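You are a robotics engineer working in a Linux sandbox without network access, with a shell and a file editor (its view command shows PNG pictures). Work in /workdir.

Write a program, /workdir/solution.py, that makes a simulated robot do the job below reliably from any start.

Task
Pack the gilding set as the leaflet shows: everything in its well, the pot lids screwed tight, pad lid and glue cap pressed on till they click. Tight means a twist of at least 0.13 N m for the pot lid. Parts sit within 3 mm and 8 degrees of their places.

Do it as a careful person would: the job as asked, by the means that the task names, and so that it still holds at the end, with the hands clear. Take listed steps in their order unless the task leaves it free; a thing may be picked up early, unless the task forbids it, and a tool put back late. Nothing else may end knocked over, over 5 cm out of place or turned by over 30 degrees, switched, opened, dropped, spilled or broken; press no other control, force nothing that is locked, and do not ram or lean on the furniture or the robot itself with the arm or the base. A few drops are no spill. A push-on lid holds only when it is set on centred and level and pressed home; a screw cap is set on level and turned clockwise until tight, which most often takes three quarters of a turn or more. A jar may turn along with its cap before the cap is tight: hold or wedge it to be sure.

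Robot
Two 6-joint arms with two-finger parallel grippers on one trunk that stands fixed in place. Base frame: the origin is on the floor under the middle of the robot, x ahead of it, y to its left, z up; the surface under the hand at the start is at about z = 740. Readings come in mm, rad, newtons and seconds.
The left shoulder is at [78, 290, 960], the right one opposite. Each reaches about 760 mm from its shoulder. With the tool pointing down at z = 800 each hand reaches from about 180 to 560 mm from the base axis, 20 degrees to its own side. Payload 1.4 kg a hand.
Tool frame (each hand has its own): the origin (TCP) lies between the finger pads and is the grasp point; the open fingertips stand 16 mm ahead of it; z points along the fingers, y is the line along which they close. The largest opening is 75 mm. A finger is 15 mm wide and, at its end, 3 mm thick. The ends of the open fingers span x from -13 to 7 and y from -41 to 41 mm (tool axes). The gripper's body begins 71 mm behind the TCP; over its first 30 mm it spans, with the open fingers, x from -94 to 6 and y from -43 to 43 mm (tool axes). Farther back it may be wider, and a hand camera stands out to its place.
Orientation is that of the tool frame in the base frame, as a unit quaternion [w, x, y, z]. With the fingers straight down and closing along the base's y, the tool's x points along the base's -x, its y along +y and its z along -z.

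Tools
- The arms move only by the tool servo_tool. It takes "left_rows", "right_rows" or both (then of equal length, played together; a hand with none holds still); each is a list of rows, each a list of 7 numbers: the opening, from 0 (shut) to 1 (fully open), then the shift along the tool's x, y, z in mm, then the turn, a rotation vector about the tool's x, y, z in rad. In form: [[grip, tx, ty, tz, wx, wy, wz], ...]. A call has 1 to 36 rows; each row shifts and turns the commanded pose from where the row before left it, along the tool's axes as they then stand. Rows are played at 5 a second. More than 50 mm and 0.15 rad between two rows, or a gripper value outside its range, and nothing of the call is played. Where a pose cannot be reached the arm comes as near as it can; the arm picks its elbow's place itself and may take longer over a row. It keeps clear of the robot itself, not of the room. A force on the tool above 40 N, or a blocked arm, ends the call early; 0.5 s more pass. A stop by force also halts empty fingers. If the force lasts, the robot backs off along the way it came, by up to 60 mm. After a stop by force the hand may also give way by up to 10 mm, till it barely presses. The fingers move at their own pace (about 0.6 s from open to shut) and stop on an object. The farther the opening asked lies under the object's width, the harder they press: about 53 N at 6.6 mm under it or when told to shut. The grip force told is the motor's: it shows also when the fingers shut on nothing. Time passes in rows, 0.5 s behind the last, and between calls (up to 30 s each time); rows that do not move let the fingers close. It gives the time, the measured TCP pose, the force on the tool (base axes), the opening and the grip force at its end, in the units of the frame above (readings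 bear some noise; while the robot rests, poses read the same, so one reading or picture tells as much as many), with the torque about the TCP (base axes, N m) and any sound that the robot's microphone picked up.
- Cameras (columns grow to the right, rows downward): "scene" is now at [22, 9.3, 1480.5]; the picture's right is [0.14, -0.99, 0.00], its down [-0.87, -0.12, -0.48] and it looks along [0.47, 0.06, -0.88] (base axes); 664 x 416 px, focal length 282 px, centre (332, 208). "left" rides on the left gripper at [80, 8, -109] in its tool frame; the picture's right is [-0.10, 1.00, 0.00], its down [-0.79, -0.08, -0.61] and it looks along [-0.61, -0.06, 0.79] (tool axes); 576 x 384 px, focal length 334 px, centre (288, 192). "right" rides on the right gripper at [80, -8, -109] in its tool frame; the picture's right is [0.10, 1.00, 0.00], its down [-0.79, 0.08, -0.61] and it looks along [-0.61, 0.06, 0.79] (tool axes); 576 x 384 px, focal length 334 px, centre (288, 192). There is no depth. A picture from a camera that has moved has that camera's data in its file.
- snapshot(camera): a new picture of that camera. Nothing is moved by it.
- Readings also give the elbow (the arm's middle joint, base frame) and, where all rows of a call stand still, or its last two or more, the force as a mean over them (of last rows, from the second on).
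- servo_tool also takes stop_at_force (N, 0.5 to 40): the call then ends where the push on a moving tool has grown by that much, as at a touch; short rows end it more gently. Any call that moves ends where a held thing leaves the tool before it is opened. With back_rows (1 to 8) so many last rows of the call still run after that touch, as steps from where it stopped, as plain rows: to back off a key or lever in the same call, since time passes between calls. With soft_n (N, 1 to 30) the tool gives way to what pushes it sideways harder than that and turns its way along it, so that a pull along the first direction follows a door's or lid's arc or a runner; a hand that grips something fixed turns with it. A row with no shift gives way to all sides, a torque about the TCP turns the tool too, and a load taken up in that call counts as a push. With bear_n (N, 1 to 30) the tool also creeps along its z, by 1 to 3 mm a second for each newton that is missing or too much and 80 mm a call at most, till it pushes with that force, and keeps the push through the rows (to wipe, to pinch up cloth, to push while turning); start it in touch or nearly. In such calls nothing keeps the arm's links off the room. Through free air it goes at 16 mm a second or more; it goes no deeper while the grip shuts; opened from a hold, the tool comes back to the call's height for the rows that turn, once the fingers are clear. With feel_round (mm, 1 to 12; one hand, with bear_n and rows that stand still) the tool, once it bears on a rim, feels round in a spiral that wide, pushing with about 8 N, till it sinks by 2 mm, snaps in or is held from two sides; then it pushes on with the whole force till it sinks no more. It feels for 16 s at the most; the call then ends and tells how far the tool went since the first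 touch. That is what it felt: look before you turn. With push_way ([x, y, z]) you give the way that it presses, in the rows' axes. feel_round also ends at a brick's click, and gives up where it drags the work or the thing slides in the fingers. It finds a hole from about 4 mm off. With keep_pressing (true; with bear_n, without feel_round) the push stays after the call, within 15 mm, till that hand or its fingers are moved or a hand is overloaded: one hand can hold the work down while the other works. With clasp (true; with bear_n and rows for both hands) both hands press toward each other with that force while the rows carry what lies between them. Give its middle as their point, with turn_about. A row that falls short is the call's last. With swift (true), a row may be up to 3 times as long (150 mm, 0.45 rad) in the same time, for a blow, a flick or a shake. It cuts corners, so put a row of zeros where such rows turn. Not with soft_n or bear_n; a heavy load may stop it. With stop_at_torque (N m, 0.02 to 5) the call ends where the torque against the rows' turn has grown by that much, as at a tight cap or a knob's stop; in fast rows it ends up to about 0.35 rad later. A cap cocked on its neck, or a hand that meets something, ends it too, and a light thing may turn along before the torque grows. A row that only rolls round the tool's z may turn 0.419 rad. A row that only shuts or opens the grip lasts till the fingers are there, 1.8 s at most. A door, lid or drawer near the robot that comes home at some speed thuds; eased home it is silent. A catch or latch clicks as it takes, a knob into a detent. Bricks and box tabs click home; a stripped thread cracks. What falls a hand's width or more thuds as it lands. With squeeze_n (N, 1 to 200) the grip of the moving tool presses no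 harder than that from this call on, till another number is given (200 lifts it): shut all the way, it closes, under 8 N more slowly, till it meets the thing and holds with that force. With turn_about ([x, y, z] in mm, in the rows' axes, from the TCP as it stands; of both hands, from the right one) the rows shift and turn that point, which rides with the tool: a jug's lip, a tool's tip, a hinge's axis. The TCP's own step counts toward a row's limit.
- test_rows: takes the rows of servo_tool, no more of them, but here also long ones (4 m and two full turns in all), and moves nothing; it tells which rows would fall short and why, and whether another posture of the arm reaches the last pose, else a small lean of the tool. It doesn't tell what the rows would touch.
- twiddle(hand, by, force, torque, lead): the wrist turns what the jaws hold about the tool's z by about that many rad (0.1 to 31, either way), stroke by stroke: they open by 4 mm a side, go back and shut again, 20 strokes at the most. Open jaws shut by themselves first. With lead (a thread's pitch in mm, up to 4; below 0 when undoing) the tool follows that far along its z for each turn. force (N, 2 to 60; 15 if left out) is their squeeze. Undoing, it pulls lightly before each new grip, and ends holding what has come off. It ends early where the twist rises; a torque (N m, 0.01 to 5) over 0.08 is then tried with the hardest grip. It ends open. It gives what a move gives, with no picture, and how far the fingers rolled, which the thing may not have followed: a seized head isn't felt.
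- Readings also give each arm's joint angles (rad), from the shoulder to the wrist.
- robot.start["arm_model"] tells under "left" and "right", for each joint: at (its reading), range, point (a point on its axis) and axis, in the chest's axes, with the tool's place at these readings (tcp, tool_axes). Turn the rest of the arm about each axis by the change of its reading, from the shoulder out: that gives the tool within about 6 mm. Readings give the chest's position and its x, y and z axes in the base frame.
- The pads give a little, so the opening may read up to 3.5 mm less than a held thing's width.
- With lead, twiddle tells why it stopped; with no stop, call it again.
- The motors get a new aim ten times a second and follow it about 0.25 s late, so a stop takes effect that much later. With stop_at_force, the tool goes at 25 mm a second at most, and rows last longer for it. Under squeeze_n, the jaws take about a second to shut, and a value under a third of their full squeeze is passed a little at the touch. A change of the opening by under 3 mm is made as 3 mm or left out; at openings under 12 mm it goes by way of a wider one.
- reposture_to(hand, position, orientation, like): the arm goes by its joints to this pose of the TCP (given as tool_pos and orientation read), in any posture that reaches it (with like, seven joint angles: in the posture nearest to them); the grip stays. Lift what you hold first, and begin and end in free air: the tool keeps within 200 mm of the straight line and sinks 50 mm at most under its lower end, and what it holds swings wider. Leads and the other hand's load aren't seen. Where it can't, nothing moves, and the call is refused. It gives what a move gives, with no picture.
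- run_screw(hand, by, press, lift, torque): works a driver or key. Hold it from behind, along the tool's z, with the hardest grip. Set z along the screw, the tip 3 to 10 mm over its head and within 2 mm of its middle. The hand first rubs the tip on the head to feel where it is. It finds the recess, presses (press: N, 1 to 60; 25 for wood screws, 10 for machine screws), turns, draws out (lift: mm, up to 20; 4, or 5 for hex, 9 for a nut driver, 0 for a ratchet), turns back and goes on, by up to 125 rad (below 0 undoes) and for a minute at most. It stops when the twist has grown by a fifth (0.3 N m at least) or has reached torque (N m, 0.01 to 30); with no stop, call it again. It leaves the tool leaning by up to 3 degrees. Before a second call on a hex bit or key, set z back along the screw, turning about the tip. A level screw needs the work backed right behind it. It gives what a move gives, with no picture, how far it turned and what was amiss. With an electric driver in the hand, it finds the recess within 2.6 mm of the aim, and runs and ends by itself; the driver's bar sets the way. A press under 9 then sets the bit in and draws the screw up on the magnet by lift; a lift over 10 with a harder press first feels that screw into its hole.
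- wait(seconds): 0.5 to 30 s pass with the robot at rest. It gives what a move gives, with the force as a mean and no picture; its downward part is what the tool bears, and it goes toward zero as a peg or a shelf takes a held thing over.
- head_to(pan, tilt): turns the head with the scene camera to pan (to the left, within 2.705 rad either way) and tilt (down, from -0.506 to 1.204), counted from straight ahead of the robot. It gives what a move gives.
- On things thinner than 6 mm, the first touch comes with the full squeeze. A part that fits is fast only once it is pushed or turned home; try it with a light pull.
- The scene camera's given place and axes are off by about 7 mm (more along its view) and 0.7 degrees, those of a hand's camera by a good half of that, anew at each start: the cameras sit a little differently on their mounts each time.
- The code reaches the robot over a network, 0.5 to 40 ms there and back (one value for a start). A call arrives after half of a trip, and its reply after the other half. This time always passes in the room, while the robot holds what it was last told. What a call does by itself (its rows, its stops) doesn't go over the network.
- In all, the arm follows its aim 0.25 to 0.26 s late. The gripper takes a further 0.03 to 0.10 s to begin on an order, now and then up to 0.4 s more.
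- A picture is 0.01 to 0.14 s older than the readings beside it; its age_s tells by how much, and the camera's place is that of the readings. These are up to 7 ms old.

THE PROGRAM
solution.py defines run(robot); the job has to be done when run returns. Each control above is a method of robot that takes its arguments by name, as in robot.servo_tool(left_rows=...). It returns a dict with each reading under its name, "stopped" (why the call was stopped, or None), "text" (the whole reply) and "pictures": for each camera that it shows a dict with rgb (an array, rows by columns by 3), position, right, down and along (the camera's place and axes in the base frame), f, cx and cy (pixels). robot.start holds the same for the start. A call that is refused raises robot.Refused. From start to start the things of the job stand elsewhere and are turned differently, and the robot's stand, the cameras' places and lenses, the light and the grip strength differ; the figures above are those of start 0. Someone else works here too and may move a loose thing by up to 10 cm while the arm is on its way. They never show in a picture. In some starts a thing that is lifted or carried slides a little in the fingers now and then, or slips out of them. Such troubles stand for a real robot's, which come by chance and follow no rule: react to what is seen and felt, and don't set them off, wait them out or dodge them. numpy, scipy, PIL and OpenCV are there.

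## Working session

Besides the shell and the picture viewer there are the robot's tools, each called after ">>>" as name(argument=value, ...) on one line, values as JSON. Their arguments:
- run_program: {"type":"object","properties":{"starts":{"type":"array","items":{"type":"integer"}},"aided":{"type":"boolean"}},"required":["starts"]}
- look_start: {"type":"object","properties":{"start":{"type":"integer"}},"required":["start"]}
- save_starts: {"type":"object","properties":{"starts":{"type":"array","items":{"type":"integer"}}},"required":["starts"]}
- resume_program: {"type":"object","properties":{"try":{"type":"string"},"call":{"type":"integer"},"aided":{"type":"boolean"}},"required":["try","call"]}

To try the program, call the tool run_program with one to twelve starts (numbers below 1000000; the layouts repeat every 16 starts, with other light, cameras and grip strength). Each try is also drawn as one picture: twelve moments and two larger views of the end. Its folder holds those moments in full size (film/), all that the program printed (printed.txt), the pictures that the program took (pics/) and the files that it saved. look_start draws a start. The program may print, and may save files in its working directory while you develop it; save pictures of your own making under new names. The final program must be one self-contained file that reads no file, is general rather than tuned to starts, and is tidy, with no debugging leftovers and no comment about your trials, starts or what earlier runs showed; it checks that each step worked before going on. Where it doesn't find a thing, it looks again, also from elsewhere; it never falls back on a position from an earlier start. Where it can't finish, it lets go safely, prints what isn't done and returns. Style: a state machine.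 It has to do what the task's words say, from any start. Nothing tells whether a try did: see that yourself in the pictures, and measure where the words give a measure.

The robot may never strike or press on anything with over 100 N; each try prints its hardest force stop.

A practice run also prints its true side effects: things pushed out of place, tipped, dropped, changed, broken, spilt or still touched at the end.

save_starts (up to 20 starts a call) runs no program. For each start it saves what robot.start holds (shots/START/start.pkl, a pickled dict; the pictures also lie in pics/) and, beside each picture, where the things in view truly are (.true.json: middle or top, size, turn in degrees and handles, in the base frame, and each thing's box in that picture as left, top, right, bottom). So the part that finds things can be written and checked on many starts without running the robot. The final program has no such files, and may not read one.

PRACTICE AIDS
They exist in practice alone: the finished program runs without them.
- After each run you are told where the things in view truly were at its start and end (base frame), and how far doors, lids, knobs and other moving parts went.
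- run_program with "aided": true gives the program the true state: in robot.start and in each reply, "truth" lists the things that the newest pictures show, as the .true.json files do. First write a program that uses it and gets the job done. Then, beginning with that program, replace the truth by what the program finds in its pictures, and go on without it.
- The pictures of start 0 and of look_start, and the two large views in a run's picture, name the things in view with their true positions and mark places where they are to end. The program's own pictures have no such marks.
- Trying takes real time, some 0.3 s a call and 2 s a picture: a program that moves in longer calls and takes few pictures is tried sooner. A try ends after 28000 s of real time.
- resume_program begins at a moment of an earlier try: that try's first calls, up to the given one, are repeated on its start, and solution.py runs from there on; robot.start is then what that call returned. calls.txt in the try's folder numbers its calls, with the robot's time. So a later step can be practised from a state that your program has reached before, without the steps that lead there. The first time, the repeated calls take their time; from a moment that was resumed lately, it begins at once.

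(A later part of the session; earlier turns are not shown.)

```bash
cd /workdir; show(){ L=runs/032_start$1/log.txt; n=$(grep -n -F "$2" $L | head -1 | cut -d: -f1); echo "== $1"; p=$(head -n $n $L | grep -n '^INSPECT' | tail -1 | cut -d: -f1); sed -n "$p,$((n+$3))p" $L | sed -E 's/drift \[[^]]*\] //; s/ T \[[^]]*\]//; s/ F \[[^]]*\]//; s/  +/ /g; s/moved \[[^]]*\] //' | cut -c1-120; }; show 81 '!! PRESS' 0 | grep -v 'watch.*tilt [89]' | head -42; show 81 '!! PICK' 3;  show 71 '!! COVER' 0 | head -22
```

```text
== 81
INSPECT [680] t1157 real1330 pad lid onto the pad
 again pad lid v682 r1.11 moved 1 est-true [ 0.1 -0.7 0. ] tilt 0/0 yaw 44/-46
 plan right final True w 35/50 pitch 20 z 20 to [453.4 54.5 772.6] margins 14.4 5.0
PICK [682] t1162 real1335 pad lid onto the pad
 keep pad lid v684 True r1.04 est-true [ 0.1 -0.6 0.1] tilt 1/0 yaw 44/-46
 keep pad lid v687 True r1.11 est-true [-0.1 -0.6 -0.1] tilt 0/0 yaw 44/-46
 gripped 34.4 off plan [-1.3 0. -0.5 -0. -0. -0. ]
 watch pad lid v690 s0.98 n109 est-true [-0.3 -0.3 0.2] tilt 0/1 yaw 44/-46
PRESS [690] t1175 real1345 pad lid onto the pad
 watch pad lid v692 s1.03 n112 est-true [-1.2 0.1 0.2] tilt 0/1 yaw 0/-90
 push [698] [-0. -0. -0.7] err [ 2.3 -1.8 5.1 6.1 6. 0.2] w 34.4
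 push [699] [-0. -0. -0.7] err [ 2.6 -2.1 4.3 6.3 6.1 0. ] w 34.4
 push [700] [-0. -0. -0.7] err [ 3. -1.8 4.5 6.4 5.9 0.2] w 34.4
 push [701] [-0.9 0.8 -0.7] err [-0.2 2.5 4.9 6.8 6.3 0.3] w 34.4
 push [702] [-0.6 0.6 -1. ] err [1.6 1.1 8.3 1.3 0.4 0.6] w 34.4
 push [703] [-0. -0. -3.] err [ 1.8 0.1 8.3 0.8 -0. 0.3] w 34.4
 push [704] [-0. -0. -2.] err [ 3.8 0.3 8.6 0.6 -0.8 0.4] w 34.4
 push [705] [-0. -0. -2.] err [ 5.6 1.3 9. 0.5 -1.3 0.4] w 34.4
 push [706] [0. 0. 0.] err [-0.1 -3. 14.5 -0.7 0.3 0.3] w 34.4
 watch pad lid v707 s1.06 n115 est-true [-2. 0.4 0.8] tilt 1/1 yaw 0/-90
 watch pad lid v708 s1.05 n114 est-true [-2. 0.4 0.8] tilt 1/1 yaw 0/-90
 push [714] [-0. -0. -0.7] err [ 2.2 -2.5 4.3 6. 6. 0.2] w 34.4
 push [715] [-0. -0. -0.7] err [ 2.5 -2.1 4.1 6.1 5.9 0.2] w 34.4
 push [716] [-0. -0. -0.7] err [ 3. -1.6 4.1 6.3 5.8 0.2] w 34.4
 push [717] [-0.9 0.8 -0.7] err [-0.7 2.1 4.6 6.6 6.1 0.3] w 34.4
 push [718] [-0.6 0.6 -1. ] err [0.6 1.3 8.1 0.9 0.3 0.3] w 34.4
 push [719] [-0. -0. -3.] err [ 1.4 0.6 7.8 0.8 -0.2 -0. ] w 34.4
 push [720] [-0. -0. -2.] err [ 3. 0.8 8. 0.5 -0.8 0.1] w 34.4
 push [721] [-0. -0. -2.] err [ 3.8 0.1 8. 0.4 -0.9 0.1] w 34.4
 push [722] [0. 0. 0.] err [-0.5 -2.7 14.1 -0.4 0.3 -0. ] w 34.4
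 watch pad lid v723 s1.05 n115 est-true [-2. -0.3 0.3] tilt 1/1 yaw -0/-90
 watch pad lid v724 s1.05 n115 est-true [-2. -0.3 0.3] tilt 1/1 yaw -0/-90
 push [730] [-0. -0. -0.7] err [ 3. -2.1 4.7 5.9 6.1 0.1] w 34.4
 push [731] [-0. -0. -0.7] err [ 3. -1.6 4.7 6.2 5.8 0.2] w 34.4
 push [732] [-0. -0. -0.7] err [ 3.4 -1.8 4.5 6.1 5.7 0.1] w 34.4
 push [733] [-0.9 0.8 -0.7] err [-0.9 2.7 4.8 6.8 6.2 0.3] w 34.4
 push [734] [-0.6 0.6 -1. ] err [ 0.7 2.3 8.3 0.9 -0. 0.6] w 34.4
 push [735] [-0. -0. -3.] err [ 1.3 1.2 8.4 0.7 -0.3 0.4] w 34.4
 push [736] [-0. -0. -2.] err [ 3.6 0.9 8.6 0.6 -0.9 0.3] w 34.4
 push [737] [-0. -0. -2.] err [ 4.4 1.4 8.6 0.6 -1.2 0.5] w 34.4
 push [738] [0. 0. 0.] err [ 0.3 -1.9 15.3 -0.4 -0.1 0.3] w 34.4
== 81
INSPECT [971] t1636 real1954 cap onto the dropper
 again cap v974 r1.04 moved 4 
 plan right final True w 16/31 pitch -52 z 20 to [455.1 -72.1 798. ] margins 5.5 9.0
PICK [980] t1663 real1975 cap onto the dropper
 keep cap v983 True r1.02 est-true [-1.2 -0.2 -0.6] tilt 90/90 yaw 45/45
 keep cap v986 True r1.02 est-true [-1. 0.3 -0.2] tilt 91/90 yaw 45/45
!! PICK: the hand does not get to its place
RECOVER [990] t1683 real1995 cap onto the dropper
CHOOSE [994] t1688 real2005 cap onto the dropper
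INSPECT [994] t1688 real2005 cap onto the dropper
== 71
INSPECT [474] t778 real1011 lid onto the green pot
 again lid v476 None est-true [-0.2 0.8 0.5] tilt 0/0 yaw -0/108
 again lid v478 r1.01 moved 1 est-true [-1.1 0.6 0.5] tilt 0/0 yaw -0/108
 plan left final True w 38/53 pitch 38 z 19 to [562.9 9. 776.5] margins 4.4 7.0
PICK [478] t790 real1019 lid onto the green pot
 keep lid v480 True r1.04 est-true [-1.2 0.8 0.8] tilt 0/0 yaw -0/108
 keep lid v483 True r1.01 est-true [-1.3 0.8 0.8] tilt 0/0 yaw -0/108
 gripped 36.4 off plan [-0.7 0. -0.6 -0.2 0.2 -0.3]
 watch lid v487 s1.01 n92 est-true [-0.7 0.3 0.5] tilt 0/0 yaw -0/108
COVER [487] t802 real1027 lid onto the green pot
 watch lid v489 s0.93 n84 est-true [-0.8 1.4 0.8] tilt 0/0 yaw -164/-57
 watch lid v491 s0.94 n86 est-true [-0.8 1.2 0.9] tilt 0/0 yaw -165/-58
 watch lid v493 s0.90 n82 est-true [-1.1 1.4 1. ] tilt 0/0 yaw -165/-58
 push [497] [-0. -0. -0.3] err [ 0.6 -1.4 9.9 -0.1 -0.2 -0.1] w 36.4
 push [498] [-0. -0. -0.7] err [ 2.2 -2.1 10. -0.3 -0.5 -0.1] w 36.4
 push [499] [-0. -0. -0.7] err [ 4.1 -1. 10.3 -0.5 -0.8 0.1] w 36.4
 push [500] [-0. -0. -0.7] err [ 4. -3.2 10.4 -0.5 -1.2 -0.2] w 36.4
 push [501] [-0. -0. -0.7] err [ 5.5 -2.1 10.5 -0.4 -1.1 -0.1] w 36.4
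 push [502] [-0. -0. -2.5] err [ 5.2 -1.8 8.8 -0.4 -1.1 0.2] w 36.4
 push [503] [0. 0. 0.] err [-1.5 1.4 13.1 0.5 0.7 0. ] w 36.4
 watch lid v504 s0.92 n83 est-true [-0.9 0.5 1.3] tilt 2/2 yaw -165/-57
```

```bash
cd /workdir/src; wc -l *.py; cat p8_handling.py
```

```text
   213 p1_geometry.py
   397 p2_vision.py
   175 p3_parts.py
   132 p4_room.py
   176 p4b_finding.py
   238 p5_arm.py
   145 p6_planning.py
   299 p7_bench.py
   214 p8_handling.py
   342 p9_job.py
  2331 total


# ---------------------------------------------------------------------------------------------------- handling

DIP_TILT = np.radians(8.5)
SET_ON = 5.5  # a round lid that is no higher over its place has found its neck
TIGHT = 0.2  # N m as read: the 0.13 that is asked for and the joints' friction


def seated_in_fingers(kind, held):
    """A part's pose in the tool frame, once the shut fingers have centred it and squared it up."""
    across, pinch = held[1, :3], place_of(inv(held), (0, 0, pad_depth(kind)))
    if kind.symmetry == ROUND and abs(across[2]) < 0.7:
        across, pinch = across * [1, 1, 0], pinch * UP
    else:
        across = np.sign(across) * (abs(across) == abs(across).max())
        pinch = np.where(across, kind.middle, pinch)
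    turn = np.cross(held[:3, :3] @ unit(across), [0, 1, 0])
    centred = nudged(held @ shift(*pinch), np.append([0, -place_of(held, pinch)[1], 0], turn))
    return centred @ shift(*-pinch)


class Hold:
    """A part in an arm's fingers."""

    def __init__(self, bench, arm, part, width):
        self.bench, self.arm, self.part, self.kind, self.width = bench, arm, part, part.kind, width
        if part.kind.name == "sponge":
            self.kind = sponge_kind(**{"width" if width == part.kind.width else "length": arm.opening})
        self.held = seated_in_fingers(part.kind, inv(arm.pose) @ part.pose)
        self.origin = self.pose
        self.mishaps = 0

    @property
    def pose(self):
        return self.arm.pose @ self.held

    @property
    def load(self):
        return apply(self.held, self.kind.body.corners)

    def tool_for(self, pose):
        return pose @ inv(self.held)

    def watch(self, leeway=1.0):
        """Takes a picture, and from it corrects the arm's pose and the part's place in the fingers.

        A picture tells little of the part's distance, so that changes only when the part is seen to have slid.
        """
        arm, kind = self.arm, self.kind
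        self.part.pose = self.pose
        view = self.bench.look(arm)
        guess = self.part.pose = self.pose
        (x, y, z), ray = arm.pose[:3, :3].T, view.way_from(self.part.middle)

        def fit(start, reaches, ways):
            shifts, turns = np.array([0.3 * y, *ways]), np.array([0.004 * x, 0.004 * leeway * y, 0.006 * z])
            return fit_pose([view], start, kind.outline, reaches, block_diag(shifts.T @ shifts, turns.T @ turns), guess, kind.middle)

        best = fit(guess, (3 * leeway, 2, 1.5), [0.6 * leeway * np.cross(y, ray), 0.07 * leeway * ray])
        usual = USUAL_SHARE.get(kind.name, 0.85)
        moved = norm(place_of(best.pose, kind.middle) - self.part.middle) > 0.9 * leeway
        if moved or best.share < 0.9 * usual:
            down = y * y[2] - UP
            slid = max((fit(shift(*way) @ guess, (8, 4, 2, 1.5), [4 * down, x, z])
                        for way in (0 * x, 4 * down, 8 * down, -4 * down, 4 * x, -4 * x)), key=lambda fit: fit.count)
            if slid.count > (1 if moved else 1.4) * best.count and slid.share > 0.85 * usual:
                best = slid
        self.held = inv(arm.pose) @ best.pose
        self.part.pose = best.pose
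        return best

    def carry(self, target, heights, least):
        """Takes the part to some height over a pose."""
        arm = self.arm
        arm.travel(arm.hover(self.tool_for(target), heights, self.load, least), heights, self.load, pace=28)

    def line_up(self, target, steps):
        """Lowers the part to some heights over a pose in turn, looking at it before and after each."""
        for height in steps:
            self.watch()
            self.arm.move(self.tool_for(raised(target, height)), pace=9)
        self.watch()
        self.arm.settle(self.tool_for(raised(target, steps[-1])), 1.2)
        self.arm.note_lag()

    def push(self, stages, point=(0, 0, 0), pace=4.0, **options):
        """Goes through (pose of the part, force) stages; the force acts at a point of the part."""
        self.arm.push([(self.tool_for(pose), wrench(force)) for pose, force in stages], place_of(self.held, point), pace, **options)

    def wiggle(self, pose, down, sideways):
        """Bears down on the part while pushing it round to all sides."""
        self.push([(pose, force) for force in [*circle(sideways, -down, 12), *circle(sideways, -down, 12)[:1], -down * UP]], pace=6)

    def height_over(self, pose):
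        return place_of(self.pose, self.kind.middle)[2] - place_of(pose, self.kind.middle)[2]

    def dip(self, rim, toward, back, height):
        """The part's pose with its foot's edge `toward` some side lowest, set back from its place at a rim."""
        edge = self.edge(toward)
        return rim @ shift(*edge - back * toward + height * UP) @ from_vector([0, 0, 0, *DIP_TILT * np.cross(UP, toward)]) @ shift(*-edge)

    def edge(self, toward):
        return toward * self.kind.width / 2 if self.kind.symmetry == ROUND else np.sign(toward) * self.kind.size / 2

    def best_corner(self, rim, back, heights, whim):
        """The side toward which the part and the hand have the most room to lean."""
        points = np.vstack([hand_points(self.arm.opening), apply(self.held, self.kind.body.corners[self.kind.body.corners[:, 2] > 20])])

        def rating(toward):
            poses = self.tool_for(np.array([self.dip(rim, toward, *place) for place in ((back, 30), (back, -4), (0, -4))]))
            room = sum(min(clearance(widened(heights, margin), poses, points).min(), 2) for margin in (0, 4))
            return room + 4 * min(self.arm.margin(poses).min(), 2) - poses[1, 2, 2] + whim * self.bench.random.random()

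        sides = circle(1, corners=8)
        return max(sides if self.kind.symmetry == ROUND else sides[1::2], key=rating)

    def slide_home(self, goal, depth, back, heights, whim):
        """Dips a corner of the part below a rim, slides it to the wall, rights the part and lowers it by `depth`.

        The corner starts `back` inside a well, or, if that is negative, outside a neck.  Gives the height that is left.
        """
        rim = raised(goal, depth)
        toward = self.best_corner(rim, back, heights, whim)
        edge, along = self.edge(toward), np.sign(back) * rim[:3, :3] @ toward
        self.line_up(self.dip(rim, toward, back, 0), (10, 2.5) if back > 0 else (12, 4))
        for sink in (4, 6.5, 9):
            self.push([(self.dip(rim, toward, back, -sink), -0.7 * UP)], edge)
            if place_of(self.pose, edge)[2] < rim[2, 3] - 1.8:
                break
        self.push([(self.dip(rim, toward, 0, -4), 1.2 * along + aside * np.cross(UP, along) - 0.7 * UP)
                   for aside in (0, 0.6, -0.6, 0)], edge)
        self.push([(goal, 0.8 * along - UP)], edge, pace=3)
        self.push([(goal, -3 * UP)])
        for sideways in (1.2, 2.2):
            if self.height_over(goal) > 1.5:
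                self.wiggle(goal, 2.0, sideways)
        return self.height_over(goal)

    def set_on(self, goal, rim, sideways):
        """Sets a round lid level on a neck that stands `rim` higher than its goal.  Gives the height that is left."""
        self.line_up(goal, (rim + 9, rim + 2.5))
        self.push([(raised(goal, rim - 3), -0.3 * UP)])
        for force in sideways:
            self.wiggle(raised(goal, SET_ON), 0.7, force)
            if self.height_over(goal) < SET_ON:
                break
        self.push([(raised(goal, SET_ON / 2), -2.5 * UP)])
        return self.height_over(goal)

    def press(self):
        """Presses the part straight down, harder and harder, till it clicks."""
        start, force = self.pose, 2.0
        while not self.arm.clicked and force < 35 and norm(gap(start, self.pose)[:2]) < 5 + 0.2 * force:
            force += 3
            self.push([(self.pose, -force * UP)], pace=8, rest=2, squeeze_n=max(25, 1.7 * force))
        self.push([(self.pose, -less * UP) for less in np.linspace(force, 1, 8)], pace=15)

    def withdraw(self, goal, height):
        self.push([(raised(goal, height), np.zeros(3))], pace=8)
        self.watch(2.5)

    def let_go(self, heights):
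        """Eases off, opens as far as there is room, and lifts the hand clear."""
        arm = self.arm
        self.push([(self.pose, -0.4 * UP)], self.kind.middle, pace=8)
        self.part.pose = self.pose
        openings = self.width + np.arange(REACH_IN, LET_GO - 1, -2)
        room = [min(clearance(widened(heights, 2), arm.pose, hand_points(opening)), 0) for opening in openings]
        arm.set_grip(openings[np.argmax(room)])
        arm.rise(self.bench.heights(), 50)

    def set_down(self, target):
        heights = self.bench.heights(but=[self.part])
        self.arm.rise(heights, 5, self.load)
        self.carry(target, heights, 20)
        self.line_up(target, (4,))
        self.push([(target, -1.5 * UP)], self.kind.middle)
        self.let_go(heights)

    def put_back(self):
        """After a mishap: sets the part down where it was taken or, if that has failed, right under the hand."""
        self.mishaps += 1
        heights = self.bench.heights(but=[self.part])
        drop = clearance(heights, self.arm.pose, self.arm.outer_points(self.load))
        if self.mishaps < 3 and (drop > 5 or self.bench.room.ground(self.pose[:3, 3]) == TRAY_TOP):
            if self.mishaps > 1:
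                self.arm.straighten()
            return self.set_down(self.origin)
        with contextlib.suppress(Mishap):
            self.arm.move(raised(self.arm.pose, -max(drop, 0)), pace=8)
        self.let_go(heights)


def stroke(bench, arm, poses, centre, squeeze):
    """Grips a lid from just above, turns it till it resists, and opens; tells the steps turned and whether it resisted."""
    opening = arm.grip
    bench.look(arm)
    arm.settle(raised(poses[0], 14), 2.5)
    arm.move(poses[0], pace=8)
    arm.settle(poses[0], 1.3)
    arm.note_lag()
    arm.set_grip(0, squeeze)
    if abs(arm.opening - KINDS["lid"].width + 1.5) > 3:
        raise Mishap("the lid is not between the fingers")
    steps, resists = 0, False
    while steps < len(poses) - 1 and not resists:
        piece = poses[steps + 1:steps + 4]
        arm.push([(pose, wrench(-2 * UP)) for pose in piece], place_of(inv(poses[0]), centre), pace=12)
        resists = arm.torque[2] > TIGHT
        steps += 0 if resists else len(piece)
    arm.push([(arm.pose, NO_PUSH)])
    arm.set_grip(opening)
    return steps, resists
```

```bash
cd /workdir/src; cat p9_job.py
```

```text
# ----------------------------------------------------------------------------------------------------- the job

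WELL_DEPTH = 12.0
PAD_NECK = 4.4
MOST_CARRIES, MOST_MISHAPS = 12, 40


class State(enum.Enum):
    """The states of the job; each is run by the method of the same name, which returns the next one."""
    FIND_ROOM = enum.auto()
    CALIBRATE = enum.auto()
    SURVEY = enum.auto()
    CHOOSE = enum.auto()
    SEARCH = enum.auto()
    CHECK_BASE = enum.auto()
    INSPECT = enum.auto()
    PICK = enum.auto()
    SET_DOWN = enum.auto()
    INSERT = enum.auto()
    COVER = enum.auto()
    SCREW = enum.auto()
    PRESS = enum.auto()
    CHECK = enum.auto()
    RECOVER = enum.auto()
    REVIEW = enum.auto()
    FINISH = enum.auto()
    DONE = enum.auto()


@dataclass(eq=False)
class Step:
    """A part goes into a well, or onto the part of its base step.  The height is its underside's over the tray."""
    name: str
    well: str
    height: float = -WELL_DEPTH
    turn: float = 0.0
    base: object = None
    part: Part = None
    carries: int = 0
    failures: int = 0
    turned: float = 0.0
    touched_base: bool = False
    fastened: bool = False
    riding: bool = False
    done: bool = False

    def __str__(self):
        return f"{self.name} onto the {self.base.name}" if self.base else f"{self.name} into its well"


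def leaflet_steps(colours):
    pots = [Step(f"{colour} pot", f"pot {index}") for index, colour in enumerate(colours)]
    pad, dropper = Step("pad", "pad", -5.0), Step("dropper", "dropper")
    return [*pots,
            *(Step("lid", pot.well, pot.height + 20.5, base=pot) for pot in pots),
            pad, *(Step("sponge", f"sponge {index}", turn=np.pi / 2) for index in range(2)),
            Step("pad lid", "pad", pad.height + 9.6, base=pad),
            Step("star", "star"), Step("heart", "heart"),
            Step("brush", "brush"), dropper,
            Step("cap", "dropper", dropper.height + 42.0, base=dropper)]


class Job:
    """The state machine."""

    def __init__(self, robot):
        self.robot = robot
        self.bench = Bench(robot)
        self.steps = []
        self.step = None
        self.transfer = None
        self.hold = None
        self.mishaps = 0

    def run(self, state=State.FIND_ROOM):
        while state is not State.DONE:
            try:
                state = getattr(self, state.name.lower())()
            except Exception as trouble:  # whatever went wrong, the hand has to be made safe
                print(f"{state.name}: {trouble}")
                self.mishaps += 1
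                state = State.DONE if state is State.FINISH or self.mishaps > MOST_MISHAPS + 5 else State.RECOVER
        for step in self.steps:
            if not step.done:
                print(f"Not done: {step}")

    def goal(self, step):
        return self.bench.room.tray @ shift(*WELLS[step.well][0], step.height) @ spin(2, step.turn)

    def work_heights(self):
        """The height map without the step's part, and with its base only up to where the part sits."""
        step = self.step
        heights = self.bench.heights(but=[step.part, step.base and step.base.part])
        if step.base:
            pile(heights, step.base.part.corners, self.goal(step)[2, 3])
        return heights

    def failed(self, why):
        print(f"{self.step}: {why}")
        self.step.failures += 1
        return State.CHOOSE

    def find_room(self):
        for pan, tilt in ((0.1, 1.0), (-0.15, 0.9), (0.35, 0.9), (0.0, 1.15)):
            if self.bench.find_room(pan, tilt):
                break
        if self.bench.room is None:
            print("Not done: the tray was not found")
            return State.FINISH
        return State.CALIBRATE

    def calibrate(self):
        views = []
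        for arm in self.bench.arms:
            views += self.bench.calibrate(arm)
            if len(arm.errors.samples) < 5:
                raise Mishap(f"the {arm.hand} camera does not find the tray")
        self.steps = leaflet_steps(self.bench.label_colours(views))
        return State.SURVEY

    def survey(self):
        self.bench.find_missing(False)
        return State.CHOOSE

    def choose(self):
        steps = [step for step in self.steps if not step.done and step.carries < MOST_CARRIES and (not step.base or step.base.done)]
        if not steps:
            return State.REVIEW
        step = self.step = steps[0]
        if step.touched_base:
            return State.CHECK_BASE
        if step.riding:
            step.riding, step.part.pose = False, self.goal(step)
            self.bench.parts.append(step.part)
        if step.part not in self.bench.parts:
            free = [part for part in self.bench.parts if part.kind.name == step.name and all(other.part is not part for other in self.steps)]
            if not free:
                return State.SEARCH
            step.part = min(free, key=lambda part: norm(part.middle - self.goal(step)[:3, 3]))
        return State.INSPECT

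    def search(self):
        """Looks for a lost part: round where it was, then all over the table."""
        step, count = self.step, len(self.bench.parts)
        step.carries += 2
        if step.part:
            self.bench.find_near(step.part.middle)
        if len(self.bench.parts) == count:
            self.bench.find_missing(True)
        step.part = None
        return State.CHOOSE

    def check_base(self):
        """After a failure with a lid or cap: if the part under it has left its well, that is put back first."""
        step, base, bench = self.step, self.step.base, self.bench
        step.touched_base = False
        on_it = step.part in bench.parts and norm(gap(self.goal(step), step.part.pose)[:3]) < 25
        if step.fastened:
            base.part.pose = step.part.pose @ inv(self.goal(step)) @ self.goal(base)
        verdict = bench.confirm(bench.go_and_see(base.part, 0.8), base.part, self.goal(base))
        base.done = verdict or (verdict is None and on_it)
        if base.done:
            base.part.pose = self.goal(base)
        elif on_it:
            step.riding = True
            bench.parts.remove(step.part)
        return State.CHOOSE

    def inspect(self):
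        """Looks closely at the step's part and plans its next carry."""
        step, bench = self.step, self.bench
        step.carries += 1
        if not bench.locate(step.part):
            bench.parts.remove(step.part)
            return State.SEARCH
        offset = gap(self.goal(step), step.part.pose)
        if (step.fastened or step.name == "lid") and norm(offset[:2]) < 4 and abs(offset[2]) < 6 and lean(step.part.pose) < 0.12:
            return State.CHECK if step.fastened else State.SCREW
        step.part.pose = squared_up(step.part)
        planner = Planner(bench.arms, bench.room, self.work_heights(), step.part, bench.random, min(0.7 * step.failures, 2))
        self.transfer = planner.plan(self.goal(step))
        return State.PICK if self.transfer else self.failed("no way to grip it")

    def pick(self):
        bench, part, arm, grasp, width = self.bench, self.step.part, self.transfer.arm, self.transfer.grasp, self.transfer.width
        bench.approach(arm, arm.hover(part.pose @ grasp, bench.heights(), least=40), self.transfer.opening)
        if not bench.keep_in_sight(arm, part, 5):
            return self.failed("it is not where it was")
        above = raised(part.pose @ grasp, max(part.corners[:, 2].max() + 4 - place_of(part.pose @ grasp, (0, 0, 16))[2], 8))
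        arm.move(above)
        arm.settle(above, 2.5)
        arm.move(part.pose @ grasp, pace=10)
        if not bench.keep_in_sight(arm, part, 3) and not self.step.failures:
            arm.rise(bench.heights(), 50)
            return self.failed("it is not between the fingers")
        arm.settle(part.pose @ grasp, 1.2)
        soft = part.kind.name == "sponge"
        arm.set_grip(0, 10 if soft else 25)
        if not (0.3 * width if soft else width - 4.5) < arm.opening < width + 2:
            raise Mishap(f"the fingers read {arm.opening} mm on the {part.kind.name}")
        self.hold, arm.clicked = Hold(bench, arm, part, width), False
        self.step.turned, self.step.fastened = 0.0, False
        arm.rise(bench.heights(but=[part]), 15, self.hold.load)
        self.hold.watch(2.5)
        if not self.transfer.final:
            return State.SET_DOWN
        return {"lid": State.COVER, "pad lid": State.PRESS, "cap": State.PRESS}.get(self.step.name, State.INSERT)

    def let_go(self):
        self.hold.let_go(self.work_heights())
        self.hold = None

    def set_down(self):
        self.hold.set_down(self.transfer.target)
        self.hold = None
        return State.CHOOSE

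    def insert(self):
        hold, goal, heights = self.hold, self.transfer.target, self.work_heights()
        depth = TRAY_TOP - goal[2, 3]
        hold.carry(goal, heights, 36)
        for attempt in range(3):
            if hold.slide_home(goal, depth, 3, heights, 3 * (attempt + self.step.failures)) < depth / 2 + 0.7 * attempt:
                self.let_go()
                return State.CHECK
            hold.withdraw(goal, 22)
        raise Mishap(f"the {self.step.name} does not go in")

    def bring_over_base(self):
        """Carries a lid or cap over its base, and tells how much higher than its goal that stands."""
        rim = self.step.base.part.corners[:, 2].max() - self.transfer.target[2, 3]
        self.hold.carry(self.transfer.target, self.bench.heights(but=[self.hold.part]), rim + 18)
        self.step.touched_base = True
        return rim

    def cover(self):
        """Sets a pot's lid on, ready to be turned."""
        hold, goal, rim = self.hold, self.transfer.target, self.bring_over_base()
        for attempt in range(3):
            if hold.set_on(goal, rim, (0.5, 1.0, 1.5, 2.2)) < SET_ON + attempt:
                self.let_go()
                return State.SCREW
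            hold.withdraw(goal, rim + 10)
        raise Mishap("the lid does not go on")

    def screw(self):
        """Turns the lid clockwise, stroke by stroke, till it resists and does so again from the start of a new grip."""
        bench, step, goal = self.bench, self.step, self.goal(self.step)
        plan = plan_strokes(bench.arms, self.work_heights(), goal, bench.random, min(step.failures, 3))
        if plan is None:
            return self.failed("no room to turn it")
        arm, poses = plan
        bench.use(arm).grip = KINDS["lid"].width + 12
        arm.travel(arm.hover(poses[0], bench.heights(), least=30), bench.heights())
        bench.look(arm)
        arm.move(raised(poses[0], 14))
        resisted, tight, step.touched_base = False, False, True
        for _ in range(4 + 70 // len(poses)):
            steps, resists = stroke(bench, arm, poses, goal[:3, 3], min(35 + 5 * step.failures, 45))
            step.turned += steps * STROKE_STEP
            resisted, tight = resists, resisted and resists and steps == 0
            if tight:
                break
            reached = np.argmin(norm(gap(poses, arm.pose)[:, 3:], axis=1))
            arm.push([(raised(pose, 16), NO_PUSH) for pose in [arm.pose, *poses[reached::-3], poses[0]]], pace=17)
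            arm.pushing = False
        arm.rise(bench.heights(), 50)
        if not tight:
            return self.failed("it does not get tight")
        step.fastened = step.turned > np.pi or step.failures > 2
        return State.CHECK if step.fastened else self.failed("it jams too early")

    def press(self):
        """Sets the pad's lid or the cap on, and presses it till it clicks."""
        hold, step, goal, rim = self.hold, self.step, self.transfer.target, self.bring_over_base()
        for attempt in range(3):
            if step.name == "cap":
                left = hold.set_on(goal, rim, (0.5, 0.8))
            else:
                left = hold.slide_home(goal, PAD_NECK, -3.2, self.work_heights(), 3 * (attempt + step.failures))
            if left < rim / 2 + 2:
                hold.press()
            if hold.arm.clicked:
                step.fastened = True
                self.let_go()
                return State.CHECK
            hold.withdraw(goal, rim + 10)
        raise Mishap(f"the {step.name} does not click")

    def verify(self, view):
        """Whether the step is done: its part must be seen in place; one that has been fastened, not elsewhere."""
        step = self.step
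        verdict = self.bench.confirm(view, step.part, self.goal(step))
        step.done = step.fastened if verdict is None else verdict
        return step.done

    def check(self):
        if self.verify(self.bench.look(self.bench.unparked[0])):
            return State.CHOOSE
        return self.failed("it does not sit in its place")

    def recover(self):
        """Puts down what is still held, opens the fingers and lifts the hand clear."""
        hold, step = self.hold, self.step
        if step:
            step.failures += 1
        for arm in self.bench.unparked:
            arm.push([(arm.pose, NO_PUSH)], rest=4)
            if hold and step.base and arm.clicked:
                step.fastened, hold.part.pose = True, hold.pose
            elif hold and arm.opening > 4 and arm.grip == 0:
                hold.put_back()
            elif hold and arm.grip == 0:
                hold.part.pose = upright(*hold.pose[:2, 3], self.bench.room.ground(hold.pose[:3, 3]))
            self.hold = None
            arm.set_grip(max(arm.grip, arm.opening + REACH_IN))
            with contextlib.suppress(Mishap):
                arm.rise(self.bench.heights(), 30)
            arm.straighten()
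        return State.FINISH if self.mishaps >= MOST_MISHAPS else State.CHOOSE if self.steps else State.FIND_ROOM

    def review(self):
        """Looks over the tray once more, and takes up again each step whose part has left its place."""
        bench, views = self.bench, []
        covered = [step.base for step in self.steps if step.done]
        for step in (step for step in self.steps if step.done and step not in covered):
            self.step, near = step, [view for view in views if view.shows(step.part.middle, 290)]
            if not any(bench.sits_at(view, Part(step.part.kind, step.part.pose), self.goal(step)) for view in near):
                views.append(bench.go_and_see(step.part, 0.6))
                if not self.verify(views[-1]):
                    return self.failed("it has left its place")
        return State.FINISH

    def finish(self):
        self.bench.use(None)
        return State.DONE


def run(robot):
    Job(robot).run()
```

```bash
cd /workdir/src; cat p6_planning.py
```

```text
# ---------------------------------------------------------------------------------------------------- planning

YAWS = spin(2, np.arange(24) * np.pi / 12)
PITCHES = np.radians([0] + [sign * angle for sign in (-1, 1) for angle in (10, 20, 30, 38, 45, 52, 60, 68, 80, 90, 100, 115, 128, 138)])
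REACH_IN, LET_GO = 15.0, 7.0  # how much wider than a part the fingers open
TRANSFER_COST, MAKESHIFT_COST = 2.5, 4.0
SKEW, SKEW_OPENING = np.radians(25), 6.0
STROKE_STEP = np.radians(10)


def pad_depth(kind):
    """How far along the tool's z a part is held."""
    return 13.0 if kind.name == "cap" else 11.0


def grip_pose(kind, pitch, height):
    """The tool in a part's frame, closing along y, with the lowest corner of its fingertips at a height."""
    depth = pad_depth(kind)
    return shift(z=height + (16 - depth) * np.cos(pitch) + 6 * abs(np.sin(pitch))) @ spin(1, pitch) @ FINGERS_DOWN @ shift(z=-depth)


def lengthwise_grips(kind):
    """Makeshift grips on the two ends of a sponge or the cap."""
    turns = {"sponge": spin(2, np.pi / 2) @ spin(1, PITCHES),
             "cap": spin(0, np.pi * np.array([0.5, 0.5, -0.5, -0.5])) @ spin(1, np.radians([0, 7.5, 0, 7.5]))}
    return shift(*kind.middle) @ turns.get(kind.name, np.zeros((0, 4, 4))) @ FINGERS_DOWN @ shift(z=-13)


def squared_up(part):
    """A round part's pose, turned about its axis till its x is level; any other part's pose as it is."""
    if part.kind.symmetry != ROUND or lean(part.pose) < 0.1:
        return part.pose
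    axis = part.pose[:3, 2]
    level = unit(np.cross(UP, axis))
    return frame(np.array([level, np.cross(axis, level), axis]).T, part.pose[:3, 3])


@dataclass
class Transfer:
    """One carry: the arm, its pose in the part's frame, its opening on the part and before, and where the part is put."""
    arm: Arm
    grasp: np.ndarray
    width: float
    opening: float
    target: np.ndarray
    final: bool


class Planner:
    """Finds the cheapest chain of carries that takes a part to its goal, setting it down between them if need be."""

    def __init__(self, arms, room, heights, part, random, whim):
        self.arms, self.room, self.part, self.random, self.whim = arms, room, part, random, whim
        self.heights, self.roomy = heights, widened(heights, 6)
        kind = part.kind
        self.lying = lean(part.pose) > 1
        self.alike = YAWS[::24 // kind.symmetry]
        styles = list(itertools.product(quarter_turns(kind), kind.grip_heights,
                                        PITCHES if self.lying else PITCHES[abs(PITCHES) < 1.2]))
        ends = lengthwise_grips(kind)
        self.grips = np.array([*(face @ grip_pose(kind, pitch, height) for face, height, pitch in styles), *ends])
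        self.makeshift = np.arange(len(self.grips)) >= len(styles)
        self.widths = np.where(self.makeshift, kind.size.max(), kind.width)
        self.grip_costs = np.array([0.4 * kind.grip_heights.index(height) for _, height, _ in styles] + [MAKESHIFT_COST] * len(ends))

    def costs(self, places, spare, least=0.5):
        """What it costs to hold the part, by place, turn that looks the same, arm and grip; endless where it can't be."""
        poses = places[:, None, None] @ self.alike[:, None] @ self.grips
        costs = np.empty((len(self.arms),) + poses.shape[:3])
        for width in set(self.widths):
            costs[..., self.widths == width] = self.pose_costs(poses[:, :, self.widths == width], width + spare, least)
        return np.moveaxis(costs + self.whim * self.random.random(costs.shape), 0, 2)

    def pose_costs(self, poses, opening, least):
        points = hand_points(opening)
        clear = (poses[..., 2, 2] < -0.3) & (abs(poses[..., 2, 1]) < 0.6)
        clear[clear] = clearance(self.heights, poses[clear], points) > least
        chosen = poses[clear]
        costs = np.full((len(self.arms),) + clear.shape, np.inf)
        if len(chosen):
            common = ((np.arccos(np.minimum(-chosen[:, 2, 2], 1)) / 0.7) ** 2 + 3 * chosen[:, 2, 1] ** 2
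                      + 1.5 * ramp(clearance(self.roomy, chosen, points), least, least - 4))
            for index, arm in enumerate(self.arms):
                margin = np.minimum(arm.margin(chosen), arm.margin(raised(chosen, 60)))
                unseen = clearance(self.heights, chosen, np.linspace((0, 0, 11), arm.mount[:3, 3], 24)[3:]) < 3
                costs[index][clear] = np.where(margin > 1, common + 1.5 * ramp(margin, 3.5, 1) + 4 * unseen, np.inf)
        return costs

    def rests(self):
        """Poses in which the part can be set down on the board: standing, or lying as it does now."""
        kind, around = self.part.kind, widened(self.heights, 44)
        spots = [place_of(self.room.board, (u, v, 0)) for v in (-120, -85, -20, 45, 110) for u in np.arange(-330, 331, 30)]
        spots = [spot for spot in spots if around[tuple(cells(spot))] <= BOARD_TOP]
        wishes = itertools.product((350, 430), (-260, -170, -60, 40, 140, 250))
        chosen = {int(np.argmin([norm(spot[:2] - wish) for spot in spots])) for wish in wishes if spots}
        postures = list(YAWS[:24 // kind.symmetry])
        if self.lying:
            side = max(spin(0, np.pi / 2) @ YAWS[::6], key=lambda pose: pose[2, :3] @ self.part.pose[2, :3])
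            postures += list(YAWS @ resting(kind, side @ shift(*-kind.middle)))
        return np.array([upright(*spots[index], heading(self.room.tray)) @ posture for index in chosen for posture in postures])

    def plan(self, goal):
        """The first carry of the cheapest chain, or None.  Makeshift grips, the askew ones too, serve only to reach a rest."""
        part, places = self.part, goal[None]
        starts = np.array([shift(*part.middle) @ spin(2, skew) @ shift(*-part.middle) @ part.pose for skew in (0, SKEW, -SKEW)])
        picks = np.concatenate([self.costs(starts[:1], REACH_IN), self.costs(starts[1:], REACH_IN + SKEW_OPENING) + MAKESHIFT_COST])
        picks += self.grip_costs
        puts = np.where(self.makeshift, np.inf, 1.5 * self.costs(places, LET_GO, 0.3))
        direct, by_rest = puts.min((0, 1)), np.full(puts.shape[2:], np.inf)
        rests = self.rests() if (picks[0] + direct).min() >= picks.min() + direct.min() + TRANSFER_COST else ()
        if len(rests):
            at_rests = self.costs(rests, REACH_IN)
            for _ in range(3):
                onward = (at_rests + np.minimum(direct, by_rest) + self.grip_costs).min((1, 2, 3), keepdims=True)
                by_rest = (at_rests + onward + TRANSFER_COST).min((0, 1))
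            places, puts = np.concatenate([places, rests]), np.concatenate([puts, at_rests + onward + TRANSFER_COST])
        totals = picks + np.array([np.minimum(direct, by_rest), by_rest, by_rest])[:, None]
        if not np.isfinite(totals.min()):
            return None
        start, first, arm, grip = np.unravel_index(totals.argmin(), totals.shape)
        puts[0] += np.inf if start else 0
        place, last = np.unravel_index(puts[..., arm, grip].argmin(), puts.shape[:2])
        return Transfer(self.arms[arm], inv(part.pose) @ starts[start] @ self.alike[first] @ self.grips[grip],
                        self.widths[grip], self.widths[grip] + REACH_IN + (SKEW_OPENING if start else 0),
                        places[place] @ self.alike[last] @ inv(self.alike[first]), place == 0)


def plan_strokes(arms, heights, lid, random, whim):
    """The arm, and its poses from the start to the end of the best clockwise stroke about a lid, or None."""
    kind, best = KINDS["lid"], None
    turns = np.arange(40, -40, -1) * STROKE_STEP
    for arm, pitch in itertools.product(arms, np.radians([0, -10, -20, -30, -38])):
        poses = lid @ spin(2, turns) @ grip_pose(kind, pitch, 4.5)
        good = (arm.margin(poses) > 1.3) & (arm.margin(raised(poses, 45)) > 0.7)
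        good &= clearance(heights, poses, hand_points(kind.width + 12)) > 0.5
        good[1:] &= abs(np.diff(arm.joints(poses), axis=0)).max(1) < 0.6
        for fine, run in itertools.groupby(range(len(turns)), good.__getitem__):
            run = list(run)
            rating = min(len(run), 16) + 6 * pitch + 0.02 * len(run) + 2 * whim * random.random()
            if fine and len(run) > 3 and (best is None or rating > best[0]):
                spare = max(len(run) - 16, 0) // 2
                best = rating, arm, poses[run[spare:spare + 16]]
    return best and best[1:]
```

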